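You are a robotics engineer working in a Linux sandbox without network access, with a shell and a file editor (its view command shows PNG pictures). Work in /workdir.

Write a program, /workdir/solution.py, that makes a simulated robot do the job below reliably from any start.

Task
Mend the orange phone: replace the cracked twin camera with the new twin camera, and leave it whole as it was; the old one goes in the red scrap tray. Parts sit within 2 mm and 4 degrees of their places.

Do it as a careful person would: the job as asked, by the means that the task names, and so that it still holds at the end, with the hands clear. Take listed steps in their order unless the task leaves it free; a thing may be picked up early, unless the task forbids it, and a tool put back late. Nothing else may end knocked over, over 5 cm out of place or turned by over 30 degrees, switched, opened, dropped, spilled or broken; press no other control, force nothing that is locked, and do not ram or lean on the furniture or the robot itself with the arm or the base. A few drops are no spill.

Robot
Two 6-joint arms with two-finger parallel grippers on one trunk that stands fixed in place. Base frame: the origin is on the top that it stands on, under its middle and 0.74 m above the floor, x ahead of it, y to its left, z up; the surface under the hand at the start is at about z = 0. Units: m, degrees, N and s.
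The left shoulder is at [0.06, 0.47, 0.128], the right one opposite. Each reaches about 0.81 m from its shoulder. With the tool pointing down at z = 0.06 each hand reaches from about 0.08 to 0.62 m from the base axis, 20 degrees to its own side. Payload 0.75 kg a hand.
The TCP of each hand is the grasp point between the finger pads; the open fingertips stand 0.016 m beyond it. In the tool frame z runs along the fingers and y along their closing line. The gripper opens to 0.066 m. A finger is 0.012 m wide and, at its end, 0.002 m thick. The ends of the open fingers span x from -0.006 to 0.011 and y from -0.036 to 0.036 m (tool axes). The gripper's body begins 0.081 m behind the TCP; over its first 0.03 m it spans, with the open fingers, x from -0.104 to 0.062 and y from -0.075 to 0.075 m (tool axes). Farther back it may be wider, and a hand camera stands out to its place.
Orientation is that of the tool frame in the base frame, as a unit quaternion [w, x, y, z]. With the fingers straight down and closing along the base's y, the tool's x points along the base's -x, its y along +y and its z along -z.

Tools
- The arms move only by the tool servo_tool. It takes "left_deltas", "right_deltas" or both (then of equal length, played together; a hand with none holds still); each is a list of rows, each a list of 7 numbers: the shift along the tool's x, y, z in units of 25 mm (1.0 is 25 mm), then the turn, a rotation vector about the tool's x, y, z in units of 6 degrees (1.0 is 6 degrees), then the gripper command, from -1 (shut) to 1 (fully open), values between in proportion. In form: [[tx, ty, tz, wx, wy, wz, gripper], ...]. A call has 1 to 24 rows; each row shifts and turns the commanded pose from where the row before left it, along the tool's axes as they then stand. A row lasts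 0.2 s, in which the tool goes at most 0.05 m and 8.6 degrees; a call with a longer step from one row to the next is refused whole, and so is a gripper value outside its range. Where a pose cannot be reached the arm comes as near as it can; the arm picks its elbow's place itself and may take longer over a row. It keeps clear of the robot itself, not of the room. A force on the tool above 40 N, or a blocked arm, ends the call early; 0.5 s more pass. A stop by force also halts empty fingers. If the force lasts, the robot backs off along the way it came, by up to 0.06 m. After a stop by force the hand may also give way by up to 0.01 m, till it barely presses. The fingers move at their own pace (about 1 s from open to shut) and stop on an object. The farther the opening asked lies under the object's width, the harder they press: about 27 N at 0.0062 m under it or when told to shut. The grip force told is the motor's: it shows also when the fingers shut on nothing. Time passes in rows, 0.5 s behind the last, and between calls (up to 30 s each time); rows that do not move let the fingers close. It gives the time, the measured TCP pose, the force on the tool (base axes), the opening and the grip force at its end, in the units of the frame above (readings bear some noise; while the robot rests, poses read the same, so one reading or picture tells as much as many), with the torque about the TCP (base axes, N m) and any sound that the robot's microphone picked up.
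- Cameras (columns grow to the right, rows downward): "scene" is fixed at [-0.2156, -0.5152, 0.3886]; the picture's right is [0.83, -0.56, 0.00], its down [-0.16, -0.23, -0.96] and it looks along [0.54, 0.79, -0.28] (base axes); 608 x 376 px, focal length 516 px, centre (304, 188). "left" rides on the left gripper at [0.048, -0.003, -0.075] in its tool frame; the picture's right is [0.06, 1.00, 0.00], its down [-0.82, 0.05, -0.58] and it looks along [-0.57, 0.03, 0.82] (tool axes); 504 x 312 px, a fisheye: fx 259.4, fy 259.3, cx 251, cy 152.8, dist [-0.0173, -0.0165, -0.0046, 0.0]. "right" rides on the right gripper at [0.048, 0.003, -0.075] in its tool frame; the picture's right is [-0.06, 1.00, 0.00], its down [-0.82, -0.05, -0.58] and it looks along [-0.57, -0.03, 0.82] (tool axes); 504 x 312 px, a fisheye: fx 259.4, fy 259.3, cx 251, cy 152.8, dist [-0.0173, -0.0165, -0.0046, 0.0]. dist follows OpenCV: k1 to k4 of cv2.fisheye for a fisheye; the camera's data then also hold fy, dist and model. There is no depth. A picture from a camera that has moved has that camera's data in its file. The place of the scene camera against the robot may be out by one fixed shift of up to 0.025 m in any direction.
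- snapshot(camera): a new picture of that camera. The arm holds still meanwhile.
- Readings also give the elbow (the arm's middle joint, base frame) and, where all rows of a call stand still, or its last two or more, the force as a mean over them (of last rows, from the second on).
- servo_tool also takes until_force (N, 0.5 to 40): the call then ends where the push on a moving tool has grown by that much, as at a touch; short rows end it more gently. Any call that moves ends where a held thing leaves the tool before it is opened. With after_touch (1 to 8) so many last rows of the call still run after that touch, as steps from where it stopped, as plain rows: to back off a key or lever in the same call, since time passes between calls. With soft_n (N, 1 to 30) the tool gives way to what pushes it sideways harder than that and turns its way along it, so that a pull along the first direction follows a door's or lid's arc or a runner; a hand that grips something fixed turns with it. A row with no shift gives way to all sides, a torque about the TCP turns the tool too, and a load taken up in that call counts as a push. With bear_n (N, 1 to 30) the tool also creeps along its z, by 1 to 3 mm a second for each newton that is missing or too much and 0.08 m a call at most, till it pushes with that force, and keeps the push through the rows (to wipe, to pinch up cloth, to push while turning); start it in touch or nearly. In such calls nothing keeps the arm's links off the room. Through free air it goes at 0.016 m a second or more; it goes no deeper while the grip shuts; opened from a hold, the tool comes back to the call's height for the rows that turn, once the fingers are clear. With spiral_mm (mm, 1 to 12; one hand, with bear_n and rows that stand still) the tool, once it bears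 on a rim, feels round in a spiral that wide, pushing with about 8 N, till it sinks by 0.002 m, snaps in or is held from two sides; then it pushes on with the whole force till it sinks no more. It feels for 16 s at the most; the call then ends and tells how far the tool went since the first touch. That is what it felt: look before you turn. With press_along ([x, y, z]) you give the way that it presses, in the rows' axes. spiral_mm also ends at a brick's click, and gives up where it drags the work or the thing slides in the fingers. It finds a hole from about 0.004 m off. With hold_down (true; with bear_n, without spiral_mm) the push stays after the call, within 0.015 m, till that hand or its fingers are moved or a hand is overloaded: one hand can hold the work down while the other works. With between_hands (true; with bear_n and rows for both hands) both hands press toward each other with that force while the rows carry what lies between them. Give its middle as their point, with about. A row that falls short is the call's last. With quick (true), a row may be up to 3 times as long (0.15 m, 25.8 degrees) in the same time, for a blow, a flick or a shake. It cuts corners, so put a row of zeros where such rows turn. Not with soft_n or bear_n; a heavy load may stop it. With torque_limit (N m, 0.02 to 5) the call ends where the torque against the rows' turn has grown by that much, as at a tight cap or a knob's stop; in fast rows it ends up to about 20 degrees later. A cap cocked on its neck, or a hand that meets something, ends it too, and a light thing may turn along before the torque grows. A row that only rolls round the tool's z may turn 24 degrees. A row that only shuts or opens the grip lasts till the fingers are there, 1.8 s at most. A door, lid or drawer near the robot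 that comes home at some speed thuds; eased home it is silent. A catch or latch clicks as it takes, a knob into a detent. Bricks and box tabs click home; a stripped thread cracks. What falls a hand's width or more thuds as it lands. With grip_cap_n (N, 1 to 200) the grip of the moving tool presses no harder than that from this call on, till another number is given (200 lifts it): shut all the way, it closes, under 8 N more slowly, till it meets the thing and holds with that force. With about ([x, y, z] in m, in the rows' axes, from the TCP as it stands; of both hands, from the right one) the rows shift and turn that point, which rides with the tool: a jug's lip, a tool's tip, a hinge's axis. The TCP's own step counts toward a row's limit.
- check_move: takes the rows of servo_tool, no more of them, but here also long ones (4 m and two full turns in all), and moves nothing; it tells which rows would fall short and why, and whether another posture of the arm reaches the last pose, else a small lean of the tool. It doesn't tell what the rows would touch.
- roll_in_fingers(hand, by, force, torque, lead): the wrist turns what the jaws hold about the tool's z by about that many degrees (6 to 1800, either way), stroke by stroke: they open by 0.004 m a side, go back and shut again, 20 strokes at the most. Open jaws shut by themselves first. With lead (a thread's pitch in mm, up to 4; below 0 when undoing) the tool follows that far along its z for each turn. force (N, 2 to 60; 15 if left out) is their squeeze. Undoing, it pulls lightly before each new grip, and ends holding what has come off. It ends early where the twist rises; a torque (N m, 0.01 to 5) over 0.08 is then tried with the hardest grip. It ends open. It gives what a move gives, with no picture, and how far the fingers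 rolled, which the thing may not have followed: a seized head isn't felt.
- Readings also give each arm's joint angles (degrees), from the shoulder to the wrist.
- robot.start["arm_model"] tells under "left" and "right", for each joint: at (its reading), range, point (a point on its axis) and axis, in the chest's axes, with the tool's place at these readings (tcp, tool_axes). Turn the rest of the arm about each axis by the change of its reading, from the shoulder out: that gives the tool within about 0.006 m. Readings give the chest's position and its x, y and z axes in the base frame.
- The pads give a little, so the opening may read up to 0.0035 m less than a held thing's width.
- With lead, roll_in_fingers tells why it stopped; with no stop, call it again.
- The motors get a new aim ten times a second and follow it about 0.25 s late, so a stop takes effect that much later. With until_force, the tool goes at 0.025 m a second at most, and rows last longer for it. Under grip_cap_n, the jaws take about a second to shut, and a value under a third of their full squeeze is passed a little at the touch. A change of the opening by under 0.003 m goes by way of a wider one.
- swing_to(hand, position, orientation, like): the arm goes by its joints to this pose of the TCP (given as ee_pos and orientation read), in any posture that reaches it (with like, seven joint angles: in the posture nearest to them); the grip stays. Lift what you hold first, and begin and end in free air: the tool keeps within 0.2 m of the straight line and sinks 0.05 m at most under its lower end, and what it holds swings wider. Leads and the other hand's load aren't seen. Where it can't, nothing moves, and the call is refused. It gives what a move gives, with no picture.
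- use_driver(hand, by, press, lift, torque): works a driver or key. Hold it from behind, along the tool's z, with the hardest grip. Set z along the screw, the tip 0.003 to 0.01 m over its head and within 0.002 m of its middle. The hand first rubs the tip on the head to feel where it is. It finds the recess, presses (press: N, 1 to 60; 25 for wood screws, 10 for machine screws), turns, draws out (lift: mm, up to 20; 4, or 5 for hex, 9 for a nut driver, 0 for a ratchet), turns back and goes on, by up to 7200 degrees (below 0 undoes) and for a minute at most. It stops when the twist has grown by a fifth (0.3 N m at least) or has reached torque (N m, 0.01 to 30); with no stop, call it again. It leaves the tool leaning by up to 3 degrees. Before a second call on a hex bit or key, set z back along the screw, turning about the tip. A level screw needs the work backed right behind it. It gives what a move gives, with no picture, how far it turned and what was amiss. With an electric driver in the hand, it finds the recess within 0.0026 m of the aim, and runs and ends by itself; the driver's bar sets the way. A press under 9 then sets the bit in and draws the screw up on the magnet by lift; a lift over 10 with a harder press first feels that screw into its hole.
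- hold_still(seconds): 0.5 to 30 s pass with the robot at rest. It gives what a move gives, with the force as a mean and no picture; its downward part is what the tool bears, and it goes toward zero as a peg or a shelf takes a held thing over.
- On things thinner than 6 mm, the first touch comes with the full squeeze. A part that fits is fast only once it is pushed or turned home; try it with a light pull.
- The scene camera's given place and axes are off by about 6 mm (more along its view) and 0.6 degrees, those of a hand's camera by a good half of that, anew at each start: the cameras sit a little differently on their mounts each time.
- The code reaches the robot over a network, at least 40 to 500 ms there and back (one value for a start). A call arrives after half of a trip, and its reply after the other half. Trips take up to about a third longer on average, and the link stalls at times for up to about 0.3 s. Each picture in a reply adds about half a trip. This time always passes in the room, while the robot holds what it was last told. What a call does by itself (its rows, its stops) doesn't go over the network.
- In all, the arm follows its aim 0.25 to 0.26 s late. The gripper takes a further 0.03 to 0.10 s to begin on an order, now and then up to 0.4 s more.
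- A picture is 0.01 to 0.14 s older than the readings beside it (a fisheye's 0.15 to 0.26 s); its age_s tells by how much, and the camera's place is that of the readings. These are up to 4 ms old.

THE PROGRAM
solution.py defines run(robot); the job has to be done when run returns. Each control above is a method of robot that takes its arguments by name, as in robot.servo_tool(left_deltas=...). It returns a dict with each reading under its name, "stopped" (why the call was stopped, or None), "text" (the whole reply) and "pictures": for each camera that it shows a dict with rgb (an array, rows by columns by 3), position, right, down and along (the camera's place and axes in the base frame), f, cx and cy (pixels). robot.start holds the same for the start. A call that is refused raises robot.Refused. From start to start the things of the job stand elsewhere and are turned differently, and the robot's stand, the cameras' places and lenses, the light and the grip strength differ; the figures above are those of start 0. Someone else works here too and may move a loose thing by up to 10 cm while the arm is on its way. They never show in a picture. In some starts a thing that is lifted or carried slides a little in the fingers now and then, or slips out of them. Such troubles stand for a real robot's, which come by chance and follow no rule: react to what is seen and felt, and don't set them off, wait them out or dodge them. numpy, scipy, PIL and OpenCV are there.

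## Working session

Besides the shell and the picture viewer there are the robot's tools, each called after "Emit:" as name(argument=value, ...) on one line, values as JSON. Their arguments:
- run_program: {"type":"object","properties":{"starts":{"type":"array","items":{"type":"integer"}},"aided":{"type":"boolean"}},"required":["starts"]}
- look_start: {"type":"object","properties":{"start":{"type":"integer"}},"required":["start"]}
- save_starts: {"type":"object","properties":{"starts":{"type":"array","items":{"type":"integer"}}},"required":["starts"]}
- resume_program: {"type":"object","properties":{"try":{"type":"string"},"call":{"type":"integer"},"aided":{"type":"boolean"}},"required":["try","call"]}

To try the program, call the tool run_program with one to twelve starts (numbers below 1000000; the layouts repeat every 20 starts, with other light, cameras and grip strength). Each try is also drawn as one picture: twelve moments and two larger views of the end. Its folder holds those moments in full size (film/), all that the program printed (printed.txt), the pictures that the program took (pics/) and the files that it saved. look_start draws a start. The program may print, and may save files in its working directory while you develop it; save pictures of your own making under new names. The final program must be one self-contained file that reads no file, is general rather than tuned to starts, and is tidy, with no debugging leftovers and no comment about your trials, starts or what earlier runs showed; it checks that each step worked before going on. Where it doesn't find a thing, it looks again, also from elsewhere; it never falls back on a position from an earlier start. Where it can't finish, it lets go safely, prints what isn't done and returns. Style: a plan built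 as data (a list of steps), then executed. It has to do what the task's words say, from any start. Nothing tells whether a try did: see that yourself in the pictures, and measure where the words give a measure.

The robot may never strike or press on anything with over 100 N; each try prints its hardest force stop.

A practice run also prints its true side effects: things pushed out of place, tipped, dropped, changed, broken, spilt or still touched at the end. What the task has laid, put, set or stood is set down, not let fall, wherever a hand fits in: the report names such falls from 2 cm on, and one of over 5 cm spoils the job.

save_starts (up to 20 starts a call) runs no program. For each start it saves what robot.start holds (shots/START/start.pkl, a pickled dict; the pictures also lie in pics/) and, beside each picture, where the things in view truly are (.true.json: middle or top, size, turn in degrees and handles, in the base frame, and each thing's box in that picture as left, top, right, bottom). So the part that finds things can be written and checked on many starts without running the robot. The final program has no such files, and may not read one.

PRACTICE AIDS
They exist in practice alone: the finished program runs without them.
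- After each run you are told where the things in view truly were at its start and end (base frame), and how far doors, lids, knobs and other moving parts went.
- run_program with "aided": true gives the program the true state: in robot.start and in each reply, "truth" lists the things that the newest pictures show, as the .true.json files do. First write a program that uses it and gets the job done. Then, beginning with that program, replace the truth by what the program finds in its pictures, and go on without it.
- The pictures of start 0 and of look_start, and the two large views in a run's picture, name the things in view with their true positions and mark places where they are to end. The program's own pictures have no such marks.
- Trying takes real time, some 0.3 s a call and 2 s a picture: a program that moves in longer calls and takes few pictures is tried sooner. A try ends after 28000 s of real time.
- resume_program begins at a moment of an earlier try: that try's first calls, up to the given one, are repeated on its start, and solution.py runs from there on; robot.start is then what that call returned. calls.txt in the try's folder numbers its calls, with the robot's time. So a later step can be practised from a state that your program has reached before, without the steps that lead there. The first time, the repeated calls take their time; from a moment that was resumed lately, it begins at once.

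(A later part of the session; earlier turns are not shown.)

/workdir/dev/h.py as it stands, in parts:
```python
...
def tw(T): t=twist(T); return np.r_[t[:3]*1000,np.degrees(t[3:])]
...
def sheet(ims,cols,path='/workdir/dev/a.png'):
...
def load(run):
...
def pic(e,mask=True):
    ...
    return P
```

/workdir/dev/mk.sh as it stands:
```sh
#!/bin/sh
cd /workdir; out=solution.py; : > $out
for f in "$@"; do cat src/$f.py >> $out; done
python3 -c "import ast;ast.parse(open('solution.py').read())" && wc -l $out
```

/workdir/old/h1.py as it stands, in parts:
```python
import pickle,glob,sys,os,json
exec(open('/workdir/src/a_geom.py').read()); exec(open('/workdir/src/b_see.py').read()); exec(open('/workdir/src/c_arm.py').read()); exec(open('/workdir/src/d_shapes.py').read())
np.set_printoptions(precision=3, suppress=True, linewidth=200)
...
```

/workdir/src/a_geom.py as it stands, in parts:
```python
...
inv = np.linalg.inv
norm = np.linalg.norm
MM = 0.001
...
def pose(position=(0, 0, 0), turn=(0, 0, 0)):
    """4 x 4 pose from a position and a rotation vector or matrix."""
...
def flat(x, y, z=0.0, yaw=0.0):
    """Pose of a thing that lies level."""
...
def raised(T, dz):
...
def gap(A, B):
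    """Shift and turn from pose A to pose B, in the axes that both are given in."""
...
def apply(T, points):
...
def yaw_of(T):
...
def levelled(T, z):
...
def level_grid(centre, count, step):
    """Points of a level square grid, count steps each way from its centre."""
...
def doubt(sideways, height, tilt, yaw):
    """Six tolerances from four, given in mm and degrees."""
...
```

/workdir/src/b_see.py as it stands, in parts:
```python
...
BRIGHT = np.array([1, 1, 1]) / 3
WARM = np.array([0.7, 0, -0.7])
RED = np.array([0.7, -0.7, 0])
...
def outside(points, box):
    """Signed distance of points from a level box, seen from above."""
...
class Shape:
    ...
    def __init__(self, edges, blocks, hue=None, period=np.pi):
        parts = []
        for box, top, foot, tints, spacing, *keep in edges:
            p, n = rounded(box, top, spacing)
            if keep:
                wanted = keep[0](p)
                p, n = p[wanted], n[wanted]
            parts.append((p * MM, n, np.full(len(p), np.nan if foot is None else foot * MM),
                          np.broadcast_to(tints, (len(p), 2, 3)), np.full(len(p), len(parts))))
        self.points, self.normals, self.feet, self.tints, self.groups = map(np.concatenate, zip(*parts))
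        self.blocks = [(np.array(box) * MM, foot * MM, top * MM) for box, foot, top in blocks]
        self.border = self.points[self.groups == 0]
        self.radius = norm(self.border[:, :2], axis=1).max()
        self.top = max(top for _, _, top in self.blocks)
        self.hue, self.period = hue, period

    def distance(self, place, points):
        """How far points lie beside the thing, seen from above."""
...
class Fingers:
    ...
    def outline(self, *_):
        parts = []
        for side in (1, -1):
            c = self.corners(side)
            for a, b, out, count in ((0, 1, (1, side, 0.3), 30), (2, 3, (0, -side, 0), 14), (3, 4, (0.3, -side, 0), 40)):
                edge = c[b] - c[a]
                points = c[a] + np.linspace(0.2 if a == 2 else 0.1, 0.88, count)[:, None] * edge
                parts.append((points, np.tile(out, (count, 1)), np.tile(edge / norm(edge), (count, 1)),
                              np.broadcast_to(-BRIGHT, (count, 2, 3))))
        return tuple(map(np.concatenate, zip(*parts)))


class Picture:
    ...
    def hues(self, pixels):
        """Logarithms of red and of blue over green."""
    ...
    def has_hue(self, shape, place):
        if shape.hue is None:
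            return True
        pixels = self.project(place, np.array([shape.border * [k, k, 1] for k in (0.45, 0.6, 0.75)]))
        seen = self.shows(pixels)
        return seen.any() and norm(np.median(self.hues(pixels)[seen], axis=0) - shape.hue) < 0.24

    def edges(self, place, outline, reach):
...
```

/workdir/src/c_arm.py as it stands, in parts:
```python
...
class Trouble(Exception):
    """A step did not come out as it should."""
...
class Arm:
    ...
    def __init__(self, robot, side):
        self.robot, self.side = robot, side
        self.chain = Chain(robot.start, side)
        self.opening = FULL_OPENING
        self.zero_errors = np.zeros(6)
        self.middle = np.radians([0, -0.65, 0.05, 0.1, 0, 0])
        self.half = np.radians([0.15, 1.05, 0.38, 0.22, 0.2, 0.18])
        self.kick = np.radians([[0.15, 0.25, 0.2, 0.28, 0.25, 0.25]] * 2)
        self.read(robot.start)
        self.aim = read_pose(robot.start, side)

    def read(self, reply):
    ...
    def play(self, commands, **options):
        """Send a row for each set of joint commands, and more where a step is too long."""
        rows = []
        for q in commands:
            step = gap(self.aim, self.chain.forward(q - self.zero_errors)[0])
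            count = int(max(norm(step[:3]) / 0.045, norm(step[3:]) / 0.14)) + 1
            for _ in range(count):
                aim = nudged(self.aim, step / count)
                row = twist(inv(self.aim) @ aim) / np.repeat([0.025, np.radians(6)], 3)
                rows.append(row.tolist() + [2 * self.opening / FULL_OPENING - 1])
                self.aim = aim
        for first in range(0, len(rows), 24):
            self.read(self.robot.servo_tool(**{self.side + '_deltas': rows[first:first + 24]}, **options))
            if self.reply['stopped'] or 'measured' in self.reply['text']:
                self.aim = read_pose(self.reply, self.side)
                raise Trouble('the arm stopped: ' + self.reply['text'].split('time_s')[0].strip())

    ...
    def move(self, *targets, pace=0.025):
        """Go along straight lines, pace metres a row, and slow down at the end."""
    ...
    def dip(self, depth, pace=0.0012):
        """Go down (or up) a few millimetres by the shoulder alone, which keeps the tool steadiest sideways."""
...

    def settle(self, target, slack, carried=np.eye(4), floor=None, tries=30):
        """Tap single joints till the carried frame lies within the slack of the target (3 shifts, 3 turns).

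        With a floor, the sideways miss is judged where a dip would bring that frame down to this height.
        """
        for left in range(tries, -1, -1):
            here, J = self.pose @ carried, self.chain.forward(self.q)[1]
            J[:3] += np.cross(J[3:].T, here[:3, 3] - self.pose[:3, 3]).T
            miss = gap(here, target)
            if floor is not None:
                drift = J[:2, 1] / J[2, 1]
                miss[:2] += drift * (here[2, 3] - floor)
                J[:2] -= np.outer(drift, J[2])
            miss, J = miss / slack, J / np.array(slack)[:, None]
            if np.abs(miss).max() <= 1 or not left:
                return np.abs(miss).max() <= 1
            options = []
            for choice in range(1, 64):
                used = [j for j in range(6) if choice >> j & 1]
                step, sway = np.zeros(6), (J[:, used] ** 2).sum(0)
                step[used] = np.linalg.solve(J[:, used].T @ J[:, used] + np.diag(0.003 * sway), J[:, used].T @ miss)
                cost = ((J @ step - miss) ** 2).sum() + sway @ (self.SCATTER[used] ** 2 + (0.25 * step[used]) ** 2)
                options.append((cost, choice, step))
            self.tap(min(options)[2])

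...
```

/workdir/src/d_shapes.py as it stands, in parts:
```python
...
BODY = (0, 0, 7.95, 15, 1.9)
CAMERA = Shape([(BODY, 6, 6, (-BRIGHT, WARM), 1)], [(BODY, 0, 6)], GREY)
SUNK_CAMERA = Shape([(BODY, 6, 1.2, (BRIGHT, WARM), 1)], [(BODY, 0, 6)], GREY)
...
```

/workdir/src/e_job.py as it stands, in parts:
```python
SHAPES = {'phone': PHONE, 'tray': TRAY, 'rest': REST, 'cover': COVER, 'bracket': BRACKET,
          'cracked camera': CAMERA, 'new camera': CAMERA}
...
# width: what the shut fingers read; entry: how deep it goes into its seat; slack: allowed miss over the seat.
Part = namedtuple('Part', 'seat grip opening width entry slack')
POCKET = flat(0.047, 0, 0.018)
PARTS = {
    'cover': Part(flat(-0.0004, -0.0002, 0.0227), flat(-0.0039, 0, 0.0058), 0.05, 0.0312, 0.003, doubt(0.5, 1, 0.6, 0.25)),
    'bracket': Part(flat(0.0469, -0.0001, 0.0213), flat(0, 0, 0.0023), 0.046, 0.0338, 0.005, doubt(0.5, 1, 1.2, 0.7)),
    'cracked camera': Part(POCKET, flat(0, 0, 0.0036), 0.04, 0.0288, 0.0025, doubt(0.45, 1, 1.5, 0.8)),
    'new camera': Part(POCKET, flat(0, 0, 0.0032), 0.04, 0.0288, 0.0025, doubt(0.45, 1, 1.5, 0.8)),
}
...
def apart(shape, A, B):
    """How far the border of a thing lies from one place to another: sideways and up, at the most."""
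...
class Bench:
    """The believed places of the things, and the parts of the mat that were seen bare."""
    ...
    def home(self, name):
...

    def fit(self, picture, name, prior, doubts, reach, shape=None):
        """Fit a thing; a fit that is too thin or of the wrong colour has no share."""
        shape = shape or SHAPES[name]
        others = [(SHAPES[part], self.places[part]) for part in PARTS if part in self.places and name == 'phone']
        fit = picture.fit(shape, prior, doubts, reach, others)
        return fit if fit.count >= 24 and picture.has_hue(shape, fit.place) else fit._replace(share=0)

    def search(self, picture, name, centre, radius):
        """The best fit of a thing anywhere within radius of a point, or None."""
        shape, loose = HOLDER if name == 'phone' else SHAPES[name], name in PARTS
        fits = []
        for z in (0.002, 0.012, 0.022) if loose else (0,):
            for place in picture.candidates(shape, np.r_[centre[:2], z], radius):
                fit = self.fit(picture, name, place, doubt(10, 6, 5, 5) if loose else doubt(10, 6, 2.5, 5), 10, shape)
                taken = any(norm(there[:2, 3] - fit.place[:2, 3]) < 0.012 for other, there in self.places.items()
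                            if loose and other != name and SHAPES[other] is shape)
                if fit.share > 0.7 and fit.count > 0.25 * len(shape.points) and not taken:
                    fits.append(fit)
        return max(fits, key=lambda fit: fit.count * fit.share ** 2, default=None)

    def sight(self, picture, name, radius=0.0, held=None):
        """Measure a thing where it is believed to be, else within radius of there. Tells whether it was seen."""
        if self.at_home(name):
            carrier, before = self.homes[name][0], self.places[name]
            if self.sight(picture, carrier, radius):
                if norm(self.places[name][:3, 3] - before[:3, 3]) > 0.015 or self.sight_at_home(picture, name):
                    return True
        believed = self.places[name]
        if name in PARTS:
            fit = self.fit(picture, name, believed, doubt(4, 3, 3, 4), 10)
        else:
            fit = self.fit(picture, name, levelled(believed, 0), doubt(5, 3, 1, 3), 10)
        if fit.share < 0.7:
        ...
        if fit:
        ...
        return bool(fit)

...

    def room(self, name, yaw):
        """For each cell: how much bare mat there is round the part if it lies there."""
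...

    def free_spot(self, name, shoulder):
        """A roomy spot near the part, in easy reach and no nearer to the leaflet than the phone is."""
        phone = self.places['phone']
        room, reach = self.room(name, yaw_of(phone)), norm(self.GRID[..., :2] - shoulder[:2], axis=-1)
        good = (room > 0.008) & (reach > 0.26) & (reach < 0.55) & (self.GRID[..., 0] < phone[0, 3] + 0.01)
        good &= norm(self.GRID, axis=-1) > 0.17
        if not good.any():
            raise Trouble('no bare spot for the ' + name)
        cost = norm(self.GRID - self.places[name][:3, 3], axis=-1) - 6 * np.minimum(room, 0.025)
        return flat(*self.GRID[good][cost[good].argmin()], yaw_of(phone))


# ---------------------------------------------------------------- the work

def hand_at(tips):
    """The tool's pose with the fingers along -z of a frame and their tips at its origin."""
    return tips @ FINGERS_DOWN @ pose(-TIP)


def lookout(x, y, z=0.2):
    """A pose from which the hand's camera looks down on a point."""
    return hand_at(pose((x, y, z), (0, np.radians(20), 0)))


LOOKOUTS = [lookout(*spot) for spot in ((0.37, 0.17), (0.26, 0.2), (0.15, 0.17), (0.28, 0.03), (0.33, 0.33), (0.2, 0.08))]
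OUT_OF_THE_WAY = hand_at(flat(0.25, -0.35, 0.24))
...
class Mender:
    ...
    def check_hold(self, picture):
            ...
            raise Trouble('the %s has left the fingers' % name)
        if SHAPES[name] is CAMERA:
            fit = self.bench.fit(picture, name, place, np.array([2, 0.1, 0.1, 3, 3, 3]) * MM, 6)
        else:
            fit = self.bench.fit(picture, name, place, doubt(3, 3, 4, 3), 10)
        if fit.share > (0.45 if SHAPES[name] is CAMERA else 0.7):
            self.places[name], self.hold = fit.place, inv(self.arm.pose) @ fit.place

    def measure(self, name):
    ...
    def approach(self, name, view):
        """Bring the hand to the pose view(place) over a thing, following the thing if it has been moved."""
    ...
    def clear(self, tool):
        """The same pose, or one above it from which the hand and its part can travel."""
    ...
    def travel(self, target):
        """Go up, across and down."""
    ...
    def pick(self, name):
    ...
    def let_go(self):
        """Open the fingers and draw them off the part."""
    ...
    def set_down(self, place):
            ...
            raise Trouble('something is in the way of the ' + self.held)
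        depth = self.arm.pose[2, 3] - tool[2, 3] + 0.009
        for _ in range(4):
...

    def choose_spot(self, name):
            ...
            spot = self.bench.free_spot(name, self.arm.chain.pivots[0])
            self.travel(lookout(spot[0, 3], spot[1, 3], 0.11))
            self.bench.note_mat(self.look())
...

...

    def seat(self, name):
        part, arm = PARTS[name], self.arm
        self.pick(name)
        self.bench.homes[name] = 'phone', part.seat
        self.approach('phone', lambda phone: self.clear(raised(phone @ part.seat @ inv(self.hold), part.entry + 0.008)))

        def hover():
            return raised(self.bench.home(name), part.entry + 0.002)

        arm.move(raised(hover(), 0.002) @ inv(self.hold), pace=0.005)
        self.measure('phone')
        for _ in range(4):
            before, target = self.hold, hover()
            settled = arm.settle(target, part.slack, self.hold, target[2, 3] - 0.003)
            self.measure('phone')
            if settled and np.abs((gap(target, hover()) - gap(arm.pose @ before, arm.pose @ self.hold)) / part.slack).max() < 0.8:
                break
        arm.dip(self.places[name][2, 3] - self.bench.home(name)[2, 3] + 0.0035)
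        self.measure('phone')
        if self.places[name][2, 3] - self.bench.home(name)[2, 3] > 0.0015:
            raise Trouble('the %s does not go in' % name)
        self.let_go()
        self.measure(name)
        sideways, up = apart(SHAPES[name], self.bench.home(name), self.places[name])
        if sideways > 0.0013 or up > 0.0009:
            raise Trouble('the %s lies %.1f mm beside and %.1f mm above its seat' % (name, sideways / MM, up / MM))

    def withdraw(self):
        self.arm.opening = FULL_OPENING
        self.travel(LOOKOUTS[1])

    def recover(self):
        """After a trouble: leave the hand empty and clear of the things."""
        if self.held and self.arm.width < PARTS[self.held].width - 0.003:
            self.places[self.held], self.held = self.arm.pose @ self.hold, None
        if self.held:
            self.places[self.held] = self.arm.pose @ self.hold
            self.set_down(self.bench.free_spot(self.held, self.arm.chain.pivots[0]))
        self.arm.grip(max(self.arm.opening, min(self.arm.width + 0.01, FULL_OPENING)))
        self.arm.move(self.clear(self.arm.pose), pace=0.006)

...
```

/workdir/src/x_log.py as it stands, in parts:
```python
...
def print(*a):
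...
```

```bash
cd /workdir; cat > dev/s6.py <<'E'
from h import *
ims=[]
for run in sys.argv[1:]:
    L=load(run); B=Bench(); im=cv2.cvtColor(L['bare']*200,cv2.COLOR_GRAY2BGR)
    pl=L['pics'][-1]['places']
    if 'tray' not in pl:
        pl={}
        for f in L['fits']: pl[f['name']]=f['place']
    for n,p in pl.items(): im[np.abs(SHAPES[n].distance(p,B.GRID))<.002]=(0,0,255)
    r=norm(B.GRID[...,:2]-[.06,.47],axis=-1)
    for k in (.26,.55): im[np.abs(r-k)<.0015]=(255,0,0)
    im[np.abs(norm(B.GRID,axis=-1)-.17)<.0015]=(0,160,0)
    im=cv2.resize(im[::-1,::-1],None,fx=1.7,fy=1.7,interpolation=cv2.INTER_NEAREST); cv2.putText(im,run,(5,15),0,.5,(0,255,255),1); ims.append(im)
sheet(ims,4)
E
python3 dev/s6.py 012_start7 012_start10 012_start6 012_start8
```

```text
(no output)
```

View /workdir/dev/a.png

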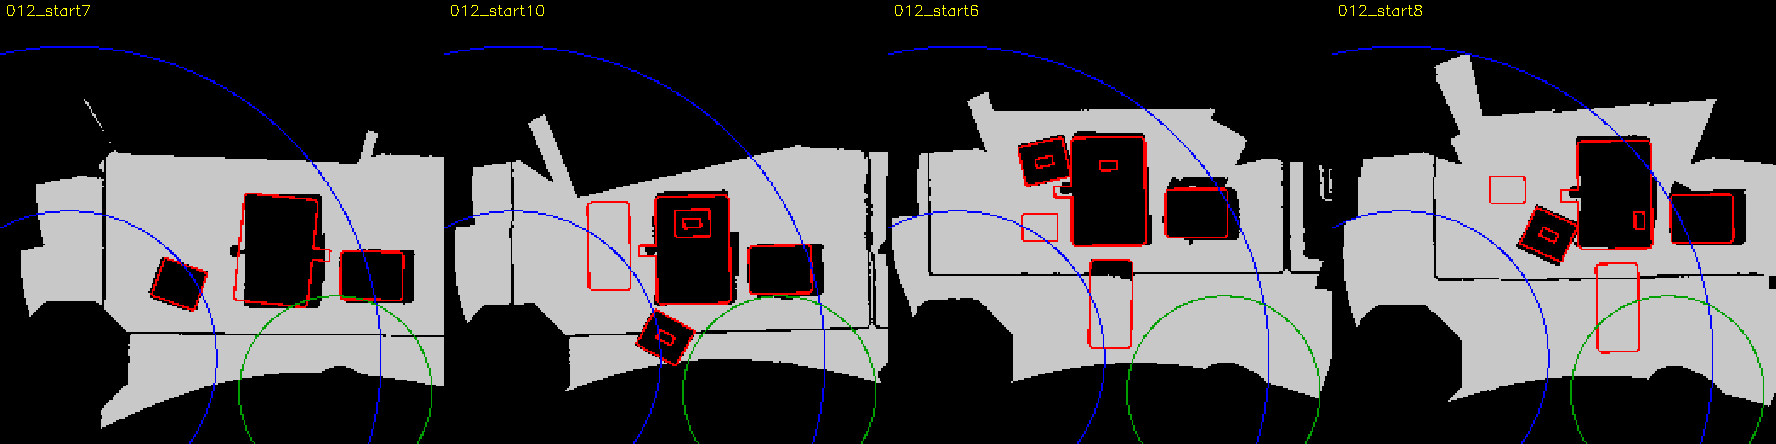

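```bash
cd /workdir; python3 dev/v.py 4 2 130,50,370,230 012/9:54,55,53,48; python3 - <<'E'
import pickle
s=pickle.load(open('shots/0/start.pkl','rb')); print(s['arm_model']['left']['range'])
E
```

```text
[[-175.0, 175.0], [-104.0, 70.0], [0.0, 0.0], [2.0, 178.0], [-175.0, 175.0], [-105.0, 126.0], [-175.0, 175.0]]
```

View /workdir/dev/a.png

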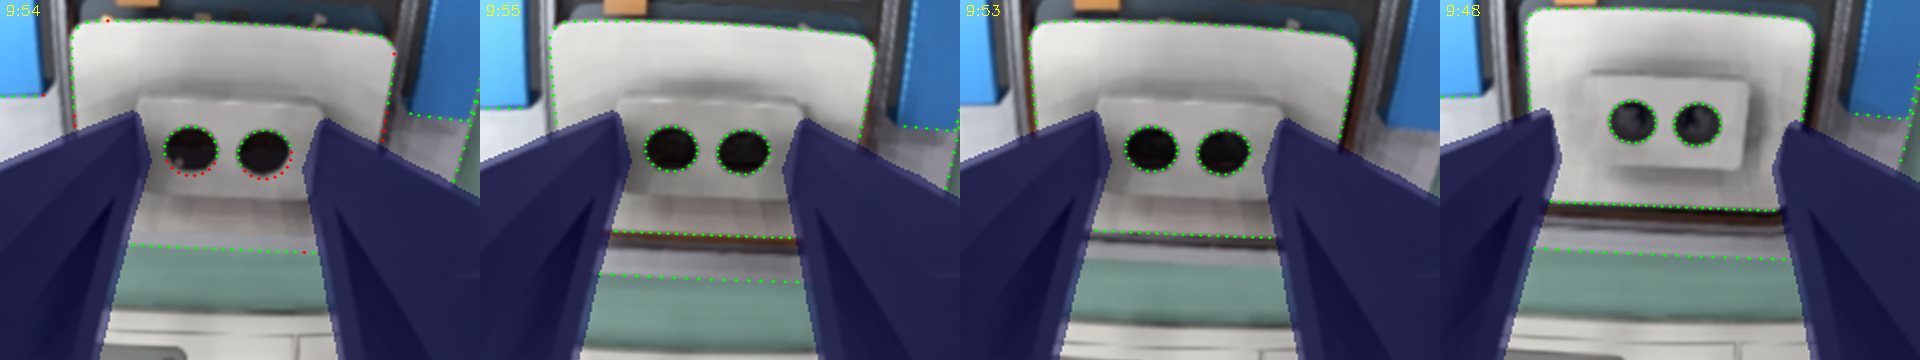

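```bash
cd /workdir; python3 - <<'E'
def sub(f,*pairs):
    s=open(f).read()
    for a,b in pairs:
        assert s.count(a)==1,(f,a,s.count(a))
        s=s.replace(a,b)
    open(f,'w').write(s)
sub('src/b_see.py',
 ("np.broadcast_to(tints, (len(p), 2, 3))","np.tile(np.resize(tints, (3, 3)), (len(p), 1, 1))"),
 ("np.broadcast_to(-BRIGHT, (count, 2, 3))","np.tile(-BRIGHT, (count, 1, 1))"),
 ("""        return seen.any() and norm(np.median(self.hues(pixels)[seen], axis=0) - shape.hue) < 0.24
""","""        if not seen.any():
            return False
        hue = np.median(self.hues(pixels)[seen], axis=0)
        return min(norm(hue - vividness * np.array(shape.hue)) for vividness in (0.75, 1, 1.25, 1.5)) < 0.22
"""))
sub('src/d_shapes.py',("(-BRIGHT, WARM), 1)","(-BRIGHT, WARM, -RED), 1)"))
sub('src/c_arm.py',
 ("        self.read(robot.start)\n","        self.sounds = ''\n        self.read(robot.start)\n"),
 ("            if self.reply['stopped'] or 'measured' in self.reply['text']:","            self.sounds += ' ' + str(self.reply.get('heard') or '')\n            if self.reply['stopped'] or 'measured' in self.reply['text']:"),
 ("floor=None, tries=30):","floor=None, tries=24):"),
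 ("""            options = []
""","""            if left % 8 == 0 and np.abs(miss[3:]).max() > 1.5:
                self.move(target @ inv(carried), pace=0.004)
                continue
            options = []
"""))
sub('src/e_job.py',
 ("""        fit = picture.fit(shape, prior, doubts, reach, others)
        return fit if""","""        fit, wide = (picture.fit(shape, prior, doubts, pixels, others) for pixels in (3, reach))
        if wide.count > 1.03 * fit.count:
            fit = wide
        return fit if"""),
 ("""    def fit(self, picture, name""","""    def ground(self, name, point):
        \"\"\"The height of whatever lies under a part at this point.\"\"\"
        return max([0] + [place[2, 3] + top for other, place in self.places.items() if other != name
                          for box, _, top in SHAPES[other].blocks if outside(apply(inv(place), point), box) < 0])

    def fit(self, picture, name"""),
 ("""        if name in PARTS:
            fit = self.fit(picture, name, believed, doubt(4, 3, 3, 4), 10)
""","""        if SHAPES[name] is CAMERA:
            fit = self.fit(picture, name, levelled(believed, self.ground(name, believed[:3, 3])), doubt(4, 0.3, 0.5, 4), 10)
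        elif name in PARTS:
            fit = self.fit(picture, name, believed, doubt(4, 3, 3, 4), 10)
"""),
 ("(0.002, 0.012, 0.022) if loose","(0.002, 0.012, 0.021) if loose"),
)
s=open('src/e_job.py').read()
a=s.index("    def room(self"); b=s.index("# ---------------------------------------------------------------- the work")
s=s[:a]+'''    def free_spot(self, name, shoulder):
        """A roomy spot near the part, in easy reach and well clear of unknown things, which may be tall."""
        def distance_from(cells):
            return cv2.distanceTransform(np.pad(np.uint8(~cells), 1), cv2.DIST_L2, 5)[1:-1, 1:-1] * self.CELL

        taken = cv2.morphologyEx(self.bare, cv2.MORPH_CLOSE, np.ones((5, 5), np.uint8)) == 0
        known = np.min([SHAPES[other].distance(place, self.GRID) for other, place in self.places.items() if other != name], 0)
        free = np.float32(np.minimum(distance_from(taken), known))
        reach = norm(self.GRID[..., :2] - shoulder[:2], axis=-1)
        usable = (reach > 0.245) & (reach < 0.55) & (distance_from(taken & (known > 0.03)) > 0.065)
        patch = level_grid(np.zeros(3), int(SHAPES[name].radius / self.CELL) + 1, self.CELL)
        way = norm(self.GRID - self.places[name][:3, 3], axis=-1)
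        spots = []
        for turn in np.radians([0, 30, -30, 60, -60, -90]):
            yaw = yaw_of(self.places['phone']) + turn
            room = cv2.erode(free, np.uint8(SHAPES[name].distance(flat(0, 0, 0, yaw), patch) < 0))
            cost = np.where(usable & (room > 0.008), way - 8 * np.minimum(room, 0.025) + 0.08 * abs(turn), np.inf)
            spots.append((cost.min(), flat(*self.GRID.reshape(-1, 3)[cost.argmin()], yaw)))
        cost, spot = min(spots, key=lambda entry: entry[0])
        if np.isinf(cost):
            raise Trouble('no bare spot for the ' + name)
        return spot


'''+s[b:]
a=s.index("    def seat(self"); b=s.index("    def withdraw")
s=s[:a]+'''    def seat(self, name):
        part = PARTS[name]
        self.pick(name)
        self.bench.homes[name] = 'phone', part.seat
        self.approach('phone', lambda phone: self.clear(raised(phone @ part.seat @ inv(self.hold), part.entry + 0.008)))
        for _ in range(3):
            self.line_up(name)
            if self.press_home(name):
                break
            self.arm.dip(-0.006)
        else:
            raise Trouble('the %s does not go in' % name)
        self.let_go()
        if 'pop' in self.arm.sounds.split('snap')[-1]:
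            self.measure(name)
            raise Trouble('the %s has sprung out again' % name)
        sideways, up = apart(SHAPES[name], self.measure(name), self.bench.home(name))
        if sideways > 0.0016 or up > 0.0012:
            raise Trouble('the %s lies %.1f mm beside and %.1f mm above its seat' % (name, sideways / MM, up / MM))

    def line_up(self, name):
        """Hold the part just over its seat, measuring again till the aim stays the same."""
        part, arm = PARTS[name], self.arm
        arm.move(raised(self.bench.home(name), part.entry + 0.004) @ inv(self.hold), pace=0.005)
        self.measure('phone')
        for _ in range(3):
            hold, target = self.hold, raised(self.bench.home(name), part.entry + 0.002)
            settled = arm.settle(target, part.slack, hold, self.bench.home(name)[2, 3] + 0.0015)
            self.measure('phone')
            change = gap(target, raised(self.bench.home(name), part.entry + 0.002)) - gap(arm.pose @ hold, self.places[name])
            if settled and np.abs(change / part.slack).max() < 0.8:
                break

    def press_home(self, name):
        """Push the part into its seat. Tells whether it went all the way and, if it has catches, snapped in."""
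        self.arm.sounds = ''
        self.arm.dip(self.places[name][2, 3] - self.bench.home(name)[2, 3] + 0.003)
        for extra in (0.005, 0.008, 0):
            self.measure('phone')
            sideways, up = apart(SHAPES[name], self.bench.home(name), self.places[name])
            height = self.places[name][2, 3] - self.bench.home(name)[2, 3]
            if 'snap' in self.arm.sounds if PARTS[name].snaps else height < 0.0012:
                return True
            if not extra or sideways > 0.002:
                return False
            self.arm.dip(extra)

'''+s[b:]
s=s.replace("'seat grip opening width entry slack'","'seat grip opening width entry snaps slack'")
s=s.replace("0.003, doubt(0.5, 1, 0.6, 0.25)","0.003, True, doubt(0.5, 1, 0.6, 0.25)").replace("0.005, doubt(0.5, 1, 1.2, 0.7)","0.005, True, doubt(0.5, 1, 1.2, 0.7)").replace("0.0025, doubt(0.45","0.0025, False, doubt(0.45")
s=s.replace("self.travel(lookout(spot[0, 3], spot[1, 3], 0.11))","self.travel(lookout(spot[0, 3] - 0.015, spot[1, 3], 0.12))")
s=s.replace("depth = self.arm.pose[2, 3] - tool[2, 3] + 0.009","depth = self.arm.pose[2, 3] - tool[2, 3] + 0.008")
open('src/e_job.py','w').write(s)
E
cat > dev/s7.py <<'E'
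from h import *
for s in (1,2,3,4,6,8,12):
    L=load(f'012_start{s}'); B=Bench(); e=L['pics'][22]; B.places.update(e['places']); P=pic(e)
    b=B.places['cracked camera']; f=B.fit(P,'cracked camera',levelled(b,B.ground('cracked camera',b[:3,3])),doubt(4,.3,.5,4),10); print(s,'%.2f'%f.share,tw(inv(b)@f.place))
for s in range(1,13):
    L=load(f'012_start{s}'); B=Bench(); B.bare=L['bare']
    pl=L['pics'][5]['places'] if len(L['pics'])>5 else None
    if pl is None:
        pl={'phone':flat(.25,.1),'rest':flat(.192,.28,0,np.radians(-19)),'tray':flat(.21,-.055)}; B.places.update(pl); pl.update({n:B.home(n) for n in PARTS})
    B.places.update(pl); out=[]
    for n in('cover','bracket'):
        t=time.time(); B.places[n]=B.free_spot(n,np.array([.06,.47])); out.append(tw(B.places[n])[[0,1,5]])
    print(s,*out,'%.2f'%(time.time()-t))
E
python3 dev/s7.py; dev/mk.sh a_geom b_see c_arm d_shapes e_job x_log
```

```text
1 1.00 [ 0.01 -0.29  0.75 -0.25 -0.21  0.32]
2 0.97 [ 0.24  0.08 -0.2  -0.38 -0.03  0.29]
3 0.99 [-0.6  -0.34 -0.33 -0.68  0.    0.18]
4 1.00 [ 0.3  -1.74 -0.43 -0.64 -0.   -0.14]
6 1.00 [ 0.14 -2.86 -0.14 -0.76 -0.05 -0.17]
8 1.00 [ 0.04 -2.21 -0.12 -0.37 -0.15 -0.15]
12 1.00 [ 0.53 -2.18 -0.19 -0.23  0.09  0.28]
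1 [342.  245.    1.1] [198.   26.    1.1] 0.07
2 [156.   104.     0.96] [297.   281.     0.96] 0.07
3 [351.   254.     0.07] [207.    74.     0.07] 0.07
4 [156.   80.    0.8] [291.  227.    0.8] 0.08
5 [150.    95.    -0.57] [204.    -1.    -0.57] 0.07
6 [306.   413.     0.46] [426.    80.     0.46] 0.07
7 [324. 248.   0.] [ 99. 101.   0.] 0.08
8 [150.    92.     1.08] [405.   218.     1.08] 0.07
9 [348.   251.    -0.28] [201.    77.    -0.28] 0.08
10 [249.   311.     1.48] [327.    32.     1.48] 0.07
11 [156.     5.     0.49] [210.   224.     0.49] 0.07
12 [315.   374.     1.49] [171.   110.     1.49] 0.08
1131 solution.py
```

```bash
cd /workdir; cat > dev/sub.py <<'E'
def sub(f,*pairs):
    s=open(f).read()
    for a,b in pairs:
        assert s.count(a)==1,(f,a,s.count(a))
        s=s.replace(a,b)
    open(f,'w').write(s)
def between(f,a,b,new):
    s=open(f).read(); i=s.index(a); j=s.index(b,i) if b else len(s)
    open(f,'w').write(s[:i]+new+s[j:])
E
python3 - <<'E'
exec(open('dev/sub.py').read())
sub('src/e_job.py',
("""        usable = (reach > 0.245) & (reach < 0.55) & (distance_from(taken & (known > 0.03)) > 0.065)
""","""        headroom = distance_from(taken & (known > 0.03))
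        usable = (reach > 0.245) & (reach < 0.55) & (headroom > 0.065)
"""),
("way = norm(self.GRID - self.places[name][:3, 3], axis=-1)\n        spots","way = norm(self.GRID - self.places[name][:3, 3], axis=-1) - 2 * np.minimum(headroom, 0.11) + 2 * np.maximum(reach, 0.48)\n        spots"))
E
python3 dev/s7.py | tail -12; dev/mk.sh a_geom b_see c_arm d_shapes e_job x_log
cat > dev/sum.py <<'E'
# summary of runs: python3 dev/sum.py 013
import sys,glob,re,pickle,numpy as np
for d in sorted(glob.glob(f'/workdir/runs/{sys.argv[1]}_start*'),key=lambda d:int(d.split('start')[-1])):
    try: T=open(d+'/trace.txt').read().split('\n')
    except FileNotFoundError: print(d,'no trace'); continue
    st=' '.join(l.split()[2]+('' if l.split()[1]=='True' else '!') for l in T if l.startswith('  settle'))
    snd=''.join(('p' if 'heard: pop' in l else 's' if 'heard: snap' in l else '?') for l in T if l.startswith('  !!'))
    sh={}
    for l in T:
        m=re.match(r'    fit (\D+) (\d\.\d\d)/',l)
        if m: sh[m[1]]=min(sh.get(m[1],1),float(m[2]))
    print(d.split('start')[-1],snd,'|',st,'|',' '.join('%s %.2f'%(k[:3],v) for k,v in sh.items()))
    for l in T:
        if l.startswith('  !!') and 'heard: pop' not in l and 'heard: snap' not in l: print('    ',l[:260])
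E
```

```text
1 [342.  245.    1.1] [198.   26.    1.1] 0.07
2 [156.    77.     0.96] [324.   329.     0.96] 0.07
3 [351.   254.     0.07] [207.    74.     0.07] 0.08
4 [156.   38.    0.8] [315.  251.    0.8] 0.08
5 [147.    77.    -0.57] [207.   -16.    -0.57] 0.08
6 [306.   413.     0.46] [297.   323.     0.46] 0.07
7 [324. 248.   0.] [297. 341.   0.] 0.08
8 [150.    92.     1.08] [384.   245.     1.08] 0.08
9 [348.   251.    -0.28] [201.    77.    -0.28] 0.07
10 [246.   308.     1.48] [312.    20.     1.48] 0.07
11 [159.     5.     0.49] [165.   224.     0.49] 0.07
12 [312.   374.     1.49] [174.    41.     1.49] 0.07
1132 solution.py
```

Emit:
run_program(starts=[13,14,15,16,17,18,19,27], aided=true)

```text
start 13: the program ran to its end; ended at 235 s after 193 calls; force stops 0; side effects: none; picture: runs/013_start13/film.png
truly, at the start (base frame, m): new twin camera middle [0.19, 0.145, 0.019], turned -91.0 degrees; orange phone cover middle [0.35, 0.1, 0.031], turned -90.0 degrees; cracked twin camera middle [0.397, 0.1, 0.022], turned -90.0 degrees; scrap top [0.31, -0.055, 0.004], turned -90.0 degrees; red scrap tray middle [0.31, -0.055, 0.011], turned -90.0 degrees; camera rest middle [0.19, 0.145, 0.008], turned -91.0 degrees; front shell middle [0.395, -0.288, 0.019], turned -90.0 degrees; camera leaflet middle [0.598, 0.034, 0.133], turned -86.0 degrees; rubber keypad middle [0.27, -0.288, 0.017], turned -90.0 degrees; front parts board middle [0.35, -0.335, 0.008], turned -90.0 degrees; logic board middle [0.395, -0.382, 0.017], turned -90.0 degrees; small display middle [0.27, -0.382, 0.017], turned -90.0 degrees
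truly, at the end (base frame, m): new twin camera middle [0.397, 0.1, 0.022], turned -90.0 degrees; camera bracket middle [0.397, 0.1, 0.024], turned -90.0 degrees; orange phone cover middle [0.35, 0.1, 0.031], turned -90.0 degrees; cracked twin camera middle [0.302, -0.04, 0.008], turned -90.0 degrees; scrap top [0.31, -0.055, 0.004], turned -90.0 degrees; camera rest middle [0.19, 0.145, 0.008], turned -91.0 degrees; small display middle [0.27, -0.382, 0.017], turned -90.0 degrees; rubber keypad middle [0.27, -0.288, 0.017], turned -90.0 degrees; front parts board middle [0.35, -0.335, 0.008], turned -90.0 degrees; logic board middle [0.395, -0.382, 0.017], turned -90.0 degrees; front shell middle [0.395, -0.288, 0.019], turned -90.0 degrees; red scrap tray middle [0.31, -0.055, 0.011], turned -90.0 degrees; slim battery middle [0.27, -0.647, 0.018], turned -90.0 degrees; camera leaflet middle [0.598, 0.034, 0.133], turned -86.0 degrees; keypad phone leaflet middle [0.609, -0.52, 0.133], turned -90.0 degrees; rear parts board middle [0.35, -0.705, 0.008], turned -90.0 degrees
pics 53 calls 139 time 235.4

start 14: the program ran to its end; ended at 272 s after 174 calls; force stops 0; side effects: none; picture: runs/013_start14/film.png
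truly, at the start (base frame, m): new twin camera middle [0.169, 0.218, 0.019], turned -123.0 degrees; orange phone cover middle [0.35, 0.2, 0.031], turned -90.0 degrees; cracked twin camera middle [0.397, 0.2, 0.022], turned -90.0 degrees; scrap top [0.31, 0.045, 0.004], turned -90.0 degrees; slim battery middle [0.27, -0.547, 0.018], turned -90.0 degrees; keypad phone leaflet middle [0.609, -0.42, 0.133], turned -90.0 degrees; rear parts board middle [0.35, -0.605, 0.008], turned -90.0 degrees; logic board middle [0.395, -0.282, 0.017], turned -90.0 degrees; small display middle [0.27, -0.282, 0.017], turned -90.0 degrees; front parts board middle [0.35, -0.235, 0.008], turned -90.0 degrees; camera rest middle [0.169, 0.218, 0.008], turned -123.0 degrees; front shell middle [0.395, -0.188, 0.019], turned -90.0 degrees; rubber keypad middle [0.27, -0.188, 0.017], turned -90.0 degrees; red scrap tray middle [0.31, 0.045, 0.011], turned -90.0 degrees; camera leaflet middle [0.604, 0.133, 0.133], turned -87.0 degrees
truly, at the end (base frame, m): new twin camera middle [0.397, 0.2, 0.022], turned -90.0 degrees; camera bracket middle [0.397, 0.2, 0.024], turned -90.0 degrees; orange phone cover middle [0.35, 0.2, 0.031], turned -90.0 degrees; cracked twin camera middle [0.31, 0.047, 0.008], turned -90.0 degrees; scrap top [0.31, 0.045, 0.004], turned -90.0 degrees; camera rest middle [0.169, 0.218, 0.008], turned -123.0 degrees; small display middle [0.27, -0.282, 0.017], turned -90.0 degrees; red scrap tray middle [0.31, 0.045, 0.011], turned -90.0 degrees; rubber keypad middle [0.27, -0.188, 0.017], turned -90.0 degrees; logic board middle [0.395, -0.282, 0.017], turned -90.0 degrees; front parts board middle [0.35, -0.235, 0.008], turned -90.0 degrees; slim battery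 middle [0.27, -0.547, 0.018], turned -90.0 degrees; front shell middle [0.395, -0.188, 0.019], turned -90.0 degrees; camera leaflet middle [0.604, 0.133, 0.133], turned -87.0 degrees; rear parts board middle [0.35, -0.605, 0.008], turned -90.0 degrees; keypad phone leaflet middle [0.609, -0.42, 0.133], turned -90.0 degrees
pics 53 calls 120 time 271.3

start 15: the program ran to its end; ended at 262 s after 217 calls; force stops 0; side effects: none; picture: runs/013_start15/film.png
truly, at the start (base frame, m): new twin camera middle [0.187, 0.128, 0.019], turned -54.0 degrees; orange phone cover middle [0.35, 0.1, 0.031], turned -90.0 degrees; cracked twin camera middle [0.397, 0.1, 0.022], turned -90.0 degrees; scrap top [0.31, -0.055, 0.004], turned -90.0 degrees; red scrap tray middle [0.31, -0.055, 0.011], turned -90.0 degrees; camera rest middle [0.187, 0.128, 0.008], turned -54.0 degrees; front shell middle [0.395, -0.288, 0.019], turned -90.0 degrees; rubber keypad middle [0.27, -0.288, 0.017], turned -90.0 degrees; camera leaflet middle [0.587, 0.19, 0.133], turned -97.0 degrees; front parts board middle [0.35, -0.335, 0.008], turned -90.0 degrees; logic board middle [0.395, -0.382, 0.017], turned -90.0 degrees; small display middle [0.27, -0.382, 0.017], turned -90.0 degrees
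truly, at the end (base frame, m): new twin camera middle [0.397, 0.1, 0.022], turned -90.0 degrees; camera bracket middle [0.397, 0.1, 0.024], turned -90.0 degrees; orange phone cover middle [0.35, 0.1, 0.031], turned -90.0 degrees; cracked twin camera middle [0.302, -0.038, 0.008], turned -90.0 degrees; scrap top [0.31, -0.056, 0.004], turned -90.0 degrees; camera rest middle [0.187, 0.128, 0.008], turned -54.0 degrees; small display middle [0.27, -0.382, 0.017], turned -90.0 degrees; rubber keypad middle [0.27, -0.288, 0.017], turned -90.0 degrees; front parts board middle [0.35, -0.335, 0.008], turned -90.0 degrees; logic board middle [0.395, -0.382, 0.017], turned -90.0 degrees; front shell middle [0.395, -0.288, 0.019], turned -90.0 degrees; red scrap tray middle [0.31, -0.056, 0.011], turned -90.0 degrees; camera leaflet middle [0.587, 0.19, 0.133], turned -97.0 degrees; slim battery middle [0.27, -0.647, 0.018], turned -90.0 degrees; keypad phone leaflet middle [0.609, -0.52, 0.133], turned -90.0 degrees; rear parts board middle [0.35, -0.705, 0.008], turned -90.0 degrees
pics 53 calls 163 time 262.0

start 16: the program ran to its end; ended at 346 s after 212 calls; force stops 0; side effects: none; picture: runs/013_start16/film.png
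truly, at the start (base frame, m): new twin camera middle [0.253, 0.215, 0.019], turned -72.0 degrees; orange phone cover middle [0.35, 0.1, 0.031], turned -90.0 degrees; cracked twin camera middle [0.397, 0.1, 0.022], turned -90.0 degrees; scrap top [0.31, -0.055, 0.004], turned -90.0 degrees; red scrap tray middle [0.31, -0.055, 0.011], turned -90.0 degrees; camera rest middle [0.253, 0.215, 0.008], turned -72.0 degrees; rubber keypad middle [0.27, -0.288, 0.017], turned -90.0 degrees; camera leaflet middle [0.607, 0.13, 0.133], turned -92.0 degrees; front shell middle [0.395, -0.288, 0.019], turned -90.0 degrees; front parts board middle [0.35, -0.335, 0.008], turned -90.0 degrees; small display middle [0.27, -0.382, 0.017], turned -90.0 degrees; logic board middle [0.395, -0.382, 0.017], turned -90.0 degrees
truly, at the end (base frame, m): new twin camera middle [0.397, 0.1, 0.022], turned -90.0 degrees; camera bracket middle [0.397, 0.1, 0.024], turned -90.0 degrees; orange phone cover middle [0.35, 0.1, 0.031], turned -90.0 degrees; cracked twin camera middle [0.302, -0.04, 0.008], turned -91.0 degrees; scrap top [0.31, -0.055, 0.004], turned -90.0 degrees; camera rest middle [0.253, 0.215, 0.008], turned -72.0 degrees; small display middle [0.27, -0.382, 0.017], turned -90.0 degrees; rubber keypad middle [0.27, -0.288, 0.017], turned -90.0 degrees; front parts board middle [0.35, -0.335, 0.008], turned -90.0 degrees; logic board middle [0.395, -0.382, 0.017], turned -90.0 degrees; front shell middle [0.395, -0.288, 0.019], turned -90.0 degrees; red scrap tray middle [0.31, -0.055, 0.011], turned -90.0 degrees; camera leaflet middle [0.607, 0.13, 0.133], turned -92.0 degrees; slim battery middle [0.27, -0.647, 0.018], turned -90.0 degrees; keypad phone leaflet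 middle [0.609, -0.52, 0.133], turned -90.0 degrees; rear parts board middle [0.35, -0.705, 0.008], turned -90.0 degrees
pics 62 calls 149 time 345.6

start 17: the program ran to its end; ended at 215 s after 181 calls; force stops 0; side effects: none; picture: runs/013_start17/film.png
truly, at the start (base frame, m): new twin camera middle [0.303, 0.275, 0.019], turned -83.0 degrees; orange phone cover middle [0.35, 0.15, 0.031], turned -90.0 degrees; cracked twin camera middle [0.397, 0.15, 0.022], turned -90.0 degrees; scrap top [0.31, -0.005, 0.004], turned -90.0 degrees; logic board middle [0.395, -0.332, 0.017], turned -90.0 degrees; keypad phone leaflet middle [0.609, -0.47, 0.133], turned -90.0 degrees; camera rest middle [0.303, 0.275, 0.008], turned -83.0 degrees; slim battery middle [0.27, -0.597, 0.018], turned -90.0 degrees; small display middle [0.27, -0.332, 0.017], turned -90.0 degrees; front parts board middle [0.35, -0.285, 0.008], turned -90.0 degrees; rear parts board middle [0.35, -0.655, 0.008], turned -90.0 degrees; front shell middle [0.395, -0.238, 0.019], turned -90.0 degrees; rubber keypad middle [0.27, -0.238, 0.017], turned -90.0 degrees; camera leaflet middle [0.578, 0.065, 0.133], turned -100.0 degrees; red scrap tray middle [0.31, -0.005, 0.011], turned -90.0 degrees
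truly, at the end (base frame, m): new twin camera middle [0.397, 0.15, 0.022], turned -90.0 degrees; camera bracket middle [0.397, 0.15, 0.024], turned -90.0 degrees; orange phone cover middle [0.35, 0.15, 0.031], turned -90.0 degrees; cracked twin camera middle [0.31, -0.004, 0.008], turned -90.0 degrees; scrap top [0.31, -0.005, 0.004], turned -90.0 degrees; camera rest middle [0.303, 0.275, 0.008], turned -83.0 degrees; small display middle [0.27, -0.332, 0.017], turned -90.0 degrees; rubber keypad middle [0.27, -0.238, 0.017], turned -90.0 degrees; front parts board middle [0.35, -0.285, 0.008], turned -90.0 degrees; logic board middle [0.395, -0.332, 0.017], turned -90.0 degrees; red scrap tray middle [0.31, -0.005, 0.011], turned -90.0 degrees; front shell middle [0.395, -0.238, 0.019], turned -90.0 degrees; slim battery middle [0.27, -0.597, 0.018], turned -90.0 degrees; camera leaflet middle [0.578, 0.065, 0.133], turned -100.0 degrees; rear parts board middle [0.35, -0.655, 0.008], turned -90.0 degrees; keypad phone leaflet middle [0.609, -0.47, 0.133], turned -90.0 degrees
pics 50 calls 130 time 215.3

start 18: the program ran to its end; ended at 319 s after 274 calls; force stops 0; side effects: none; picture: runs/013_start18/film.png
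truly, at the start (base frame, m): new twin camera middle [0.323, 0.323, 0.019], turned -112.0 degrees; orange phone cover middle [0.35, 0.2, 0.031], turned -90.0 degrees; cracked twin camera middle [0.397, 0.2, 0.022], turned -90.0 degrees; scrap top [0.31, 0.045, 0.004], turned -90.0 degrees; slim battery middle [0.27, -0.547, 0.018], turned -90.0 degrees; keypad phone leaflet middle [0.609, -0.42, 0.133], turned -90.0 degrees; rear parts board middle [0.35, -0.605, 0.008], turned -90.0 degrees; camera rest middle [0.323, 0.323, 0.008], turned -112.0 degrees; logic board middle [0.395, -0.282, 0.017], turned -90.0 degrees; small display middle [0.27, -0.282, 0.017], turned -90.0 degrees; front parts board middle [0.35, -0.235, 0.008], turned -90.0 degrees; front shell middle [0.395, -0.188, 0.019], turned -90.0 degrees; rubber keypad middle [0.27, -0.188, 0.017], turned -90.0 degrees; red scrap tray middle [0.31, 0.045, 0.011], turned -90.0 degrees; camera leaflet middle [0.597, 0.118, 0.133], turned -82.0 degrees
truly, at the end (base frame, m): new twin camera middle [0.397, 0.2, 0.022], turned -90.0 degrees; camera bracket middle [0.397, 0.2, 0.024], turned -90.0 degrees; orange phone cover middle [0.35, 0.2, 0.031], turned -90.0 degrees; cracked twin camera middle [0.308, 0.044, 0.008], turned -90.0 degrees; scrap top [0.31, 0.043, 0.004], turned -90.0 degrees; small display middle [0.27, -0.282, 0.017], turned -90.0 degrees; camera rest middle [0.323, 0.323, 0.008], turned -112.0 degrees; red scrap tray middle [0.31, 0.043, 0.011], turned -90.0 degrees; logic board middle [0.395, -0.282, 0.017], turned -90.0 degrees; rubber keypad middle [0.27, -0.188, 0.017], turned -90.0 degrees; front parts board middle [0.35, -0.235, 0.008], turned -90.0 degrees; slim battery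 middle [0.27, -0.547, 0.018], turned -90.0 degrees; front shell middle [0.395, -0.188, 0.019], turned -90.0 degrees; camera leaflet middle [0.597, 0.118, 0.133], turned -82.0 degrees; rear parts board middle [0.35, -0.605, 0.008], turned -90.0 degrees; keypad phone leaflet middle [0.609, -0.42, 0.133], turned -90.0 degrees
[48] put the new camera in: the new camera does not go in
[51] put the new camera in: the new camera is not where it was
pics 86 calls 187 time 319.2

start 19: the program ran to its end; ended at 216 s after 166 calls; force stops 0; side effects: none; picture: runs/013_start19/film.png
truly, at the start (base frame, m): new twin camera middle [0.39, 0.288, 0.019], turned -113.0 degrees; orange phone cover middle [0.35, 0.15, 0.031], turned -90.0 degrees; cracked twin camera middle [0.397, 0.15, 0.022], turned -90.0 degrees; scrap top [0.31, -0.005, 0.004], turned -90.0 degrees; red scrap tray middle [0.31, -0.005, 0.011], turned -90.0 degrees; camera rest middle [0.39, 0.288, 0.008], turned -113.0 degrees; rubber keypad middle [0.27, -0.238, 0.017], turned -90.0 degrees; front shell middle [0.395, -0.238, 0.019], turned -90.0 degrees; camera leaflet middle [0.602, 0.192, 0.133], turned -87.0 degrees; front parts board middle [0.35, -0.285, 0.008], turned -90.0 degrees; small display middle [0.27, -0.332, 0.017], turned -90.0 degrees; logic board middle [0.395, -0.332, 0.017], turned -90.0 degrees
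truly, at the end (base frame, m): new twin camera middle [0.397, 0.15, 0.022], turned -90.0 degrees; camera bracket middle [0.397, 0.15, 0.024], turned -90.0 degrees; orange phone cover middle [0.35, 0.15, 0.031], turned -90.0 degrees; cracked twin camera middle [0.311, -0.004, 0.008], turned -90.0 degrees; scrap top [0.31, -0.005, 0.004], turned -90.0 degrees; small display middle [0.27, -0.332, 0.017], turned -90.0 degrees; camera rest middle [0.39, 0.288, 0.008], turned -113.0 degrees; rubber keypad middle [0.27, -0.238, 0.017], turned -90.0 degrees; front parts board middle [0.35, -0.285, 0.008], turned -90.0 degrees; logic board middle [0.395, -0.332, 0.017], turned -90.0 degrees; red scrap tray middle [0.31, -0.005, 0.011], turned -90.0 degrees; front shell middle [0.395, -0.238, 0.019], turned -90.0 degrees; slim battery middle [0.27, -0.597, 0.018], turned -90.0 degrees; camera leaflet middle [0.602, 0.192, 0.133], turned -87.0 degrees; rear parts board middle [0.35, -0.655, 0.008], turned -90.0 degrees; keypad phone leaflet middle [0.609, -0.47, 0.133], turned -90.0 degrees
pics 51 calls 114 time 215.8

start 27: the program ran to its end; ended at 200 s after 149 calls; force stops 0; side effects: none; picture: runs/013_start27/film.png
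truly, at the start (base frame, m): new twin camera middle [0.192, 0.28, 0.019], turned -109.0 degrees; orange phone cover middle [0.25, 0.1, 0.031], turned -90.0 degrees; cracked twin camera middle [0.297, 0.1, 0.022], turned -90.0 degrees; scrap top [0.21, -0.055, 0.004], turned -90.0 degrees; keypad phone leaflet middle [0.509, -0.52, 0.133], turned -90.0 degrees; logic board middle [0.295, -0.382, 0.017], turned -90.0 degrees; front shell middle [0.295, -0.288, 0.019], turned -90.0 degrees; front parts board middle [0.25, -0.335, 0.008], turned -90.0 degrees; small display middle [0.17, -0.382, 0.017], turned -90.0 degrees; rear parts board middle [0.25, -0.705, 0.008], turned -90.0 degrees; slim battery middle [0.17, -0.647, 0.018], turned -90.0 degrees; rubber keypad middle [0.17, -0.288, 0.017], turned -90.0 degrees; camera rest middle [0.192, 0.28, 0.008], turned -109.0 degrees; camera leaflet middle [0.508, 0.179, 0.133], turned -92.0 degrees
truly, at the end (base frame, m): new twin camera middle [0.297, 0.1, 0.022], turned -90.0 degrees; camera bracket middle [0.297, 0.1, 0.024], turned -90.0 degrees; orange phone cover middle [0.25, 0.1, 0.031], turned -90.0 degrees; cracked twin camera middle [0.206, -0.045, 0.008], turned -90.0 degrees; scrap top [0.21, -0.057, 0.004], turned -90.0 degrees; camera rest middle [0.192, 0.28, 0.008], turned -109.0 degrees; logic board middle [0.295, -0.382, 0.017], turned -90.0 degrees; front parts board middle [0.25, -0.335, 0.008], turned -90.0 degrees; front shell middle [0.295, -0.288, 0.019], turned -90.0 degrees; small display middle [0.17, -0.382, 0.017], turned -90.0 degrees; rubber keypad middle [0.17, -0.288, 0.017], turned -90.0 degrees; camera leaflet middle [0.508, 0.179, 0.133], turned -92.0 degrees; red scrap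 tray middle [0.21, -0.057, 0.011], turned -90.0 degrees; keypad phone leaflet middle [0.509, -0.52, 0.133], turned -90.0 degrees; slim battery middle [0.17, -0.647, 0.018], turned -90.0 degrees; rear parts board middle [0.25, -0.705, 0.008], turned -90.0 degrees
pics 51 calls 97 time 200.1
```

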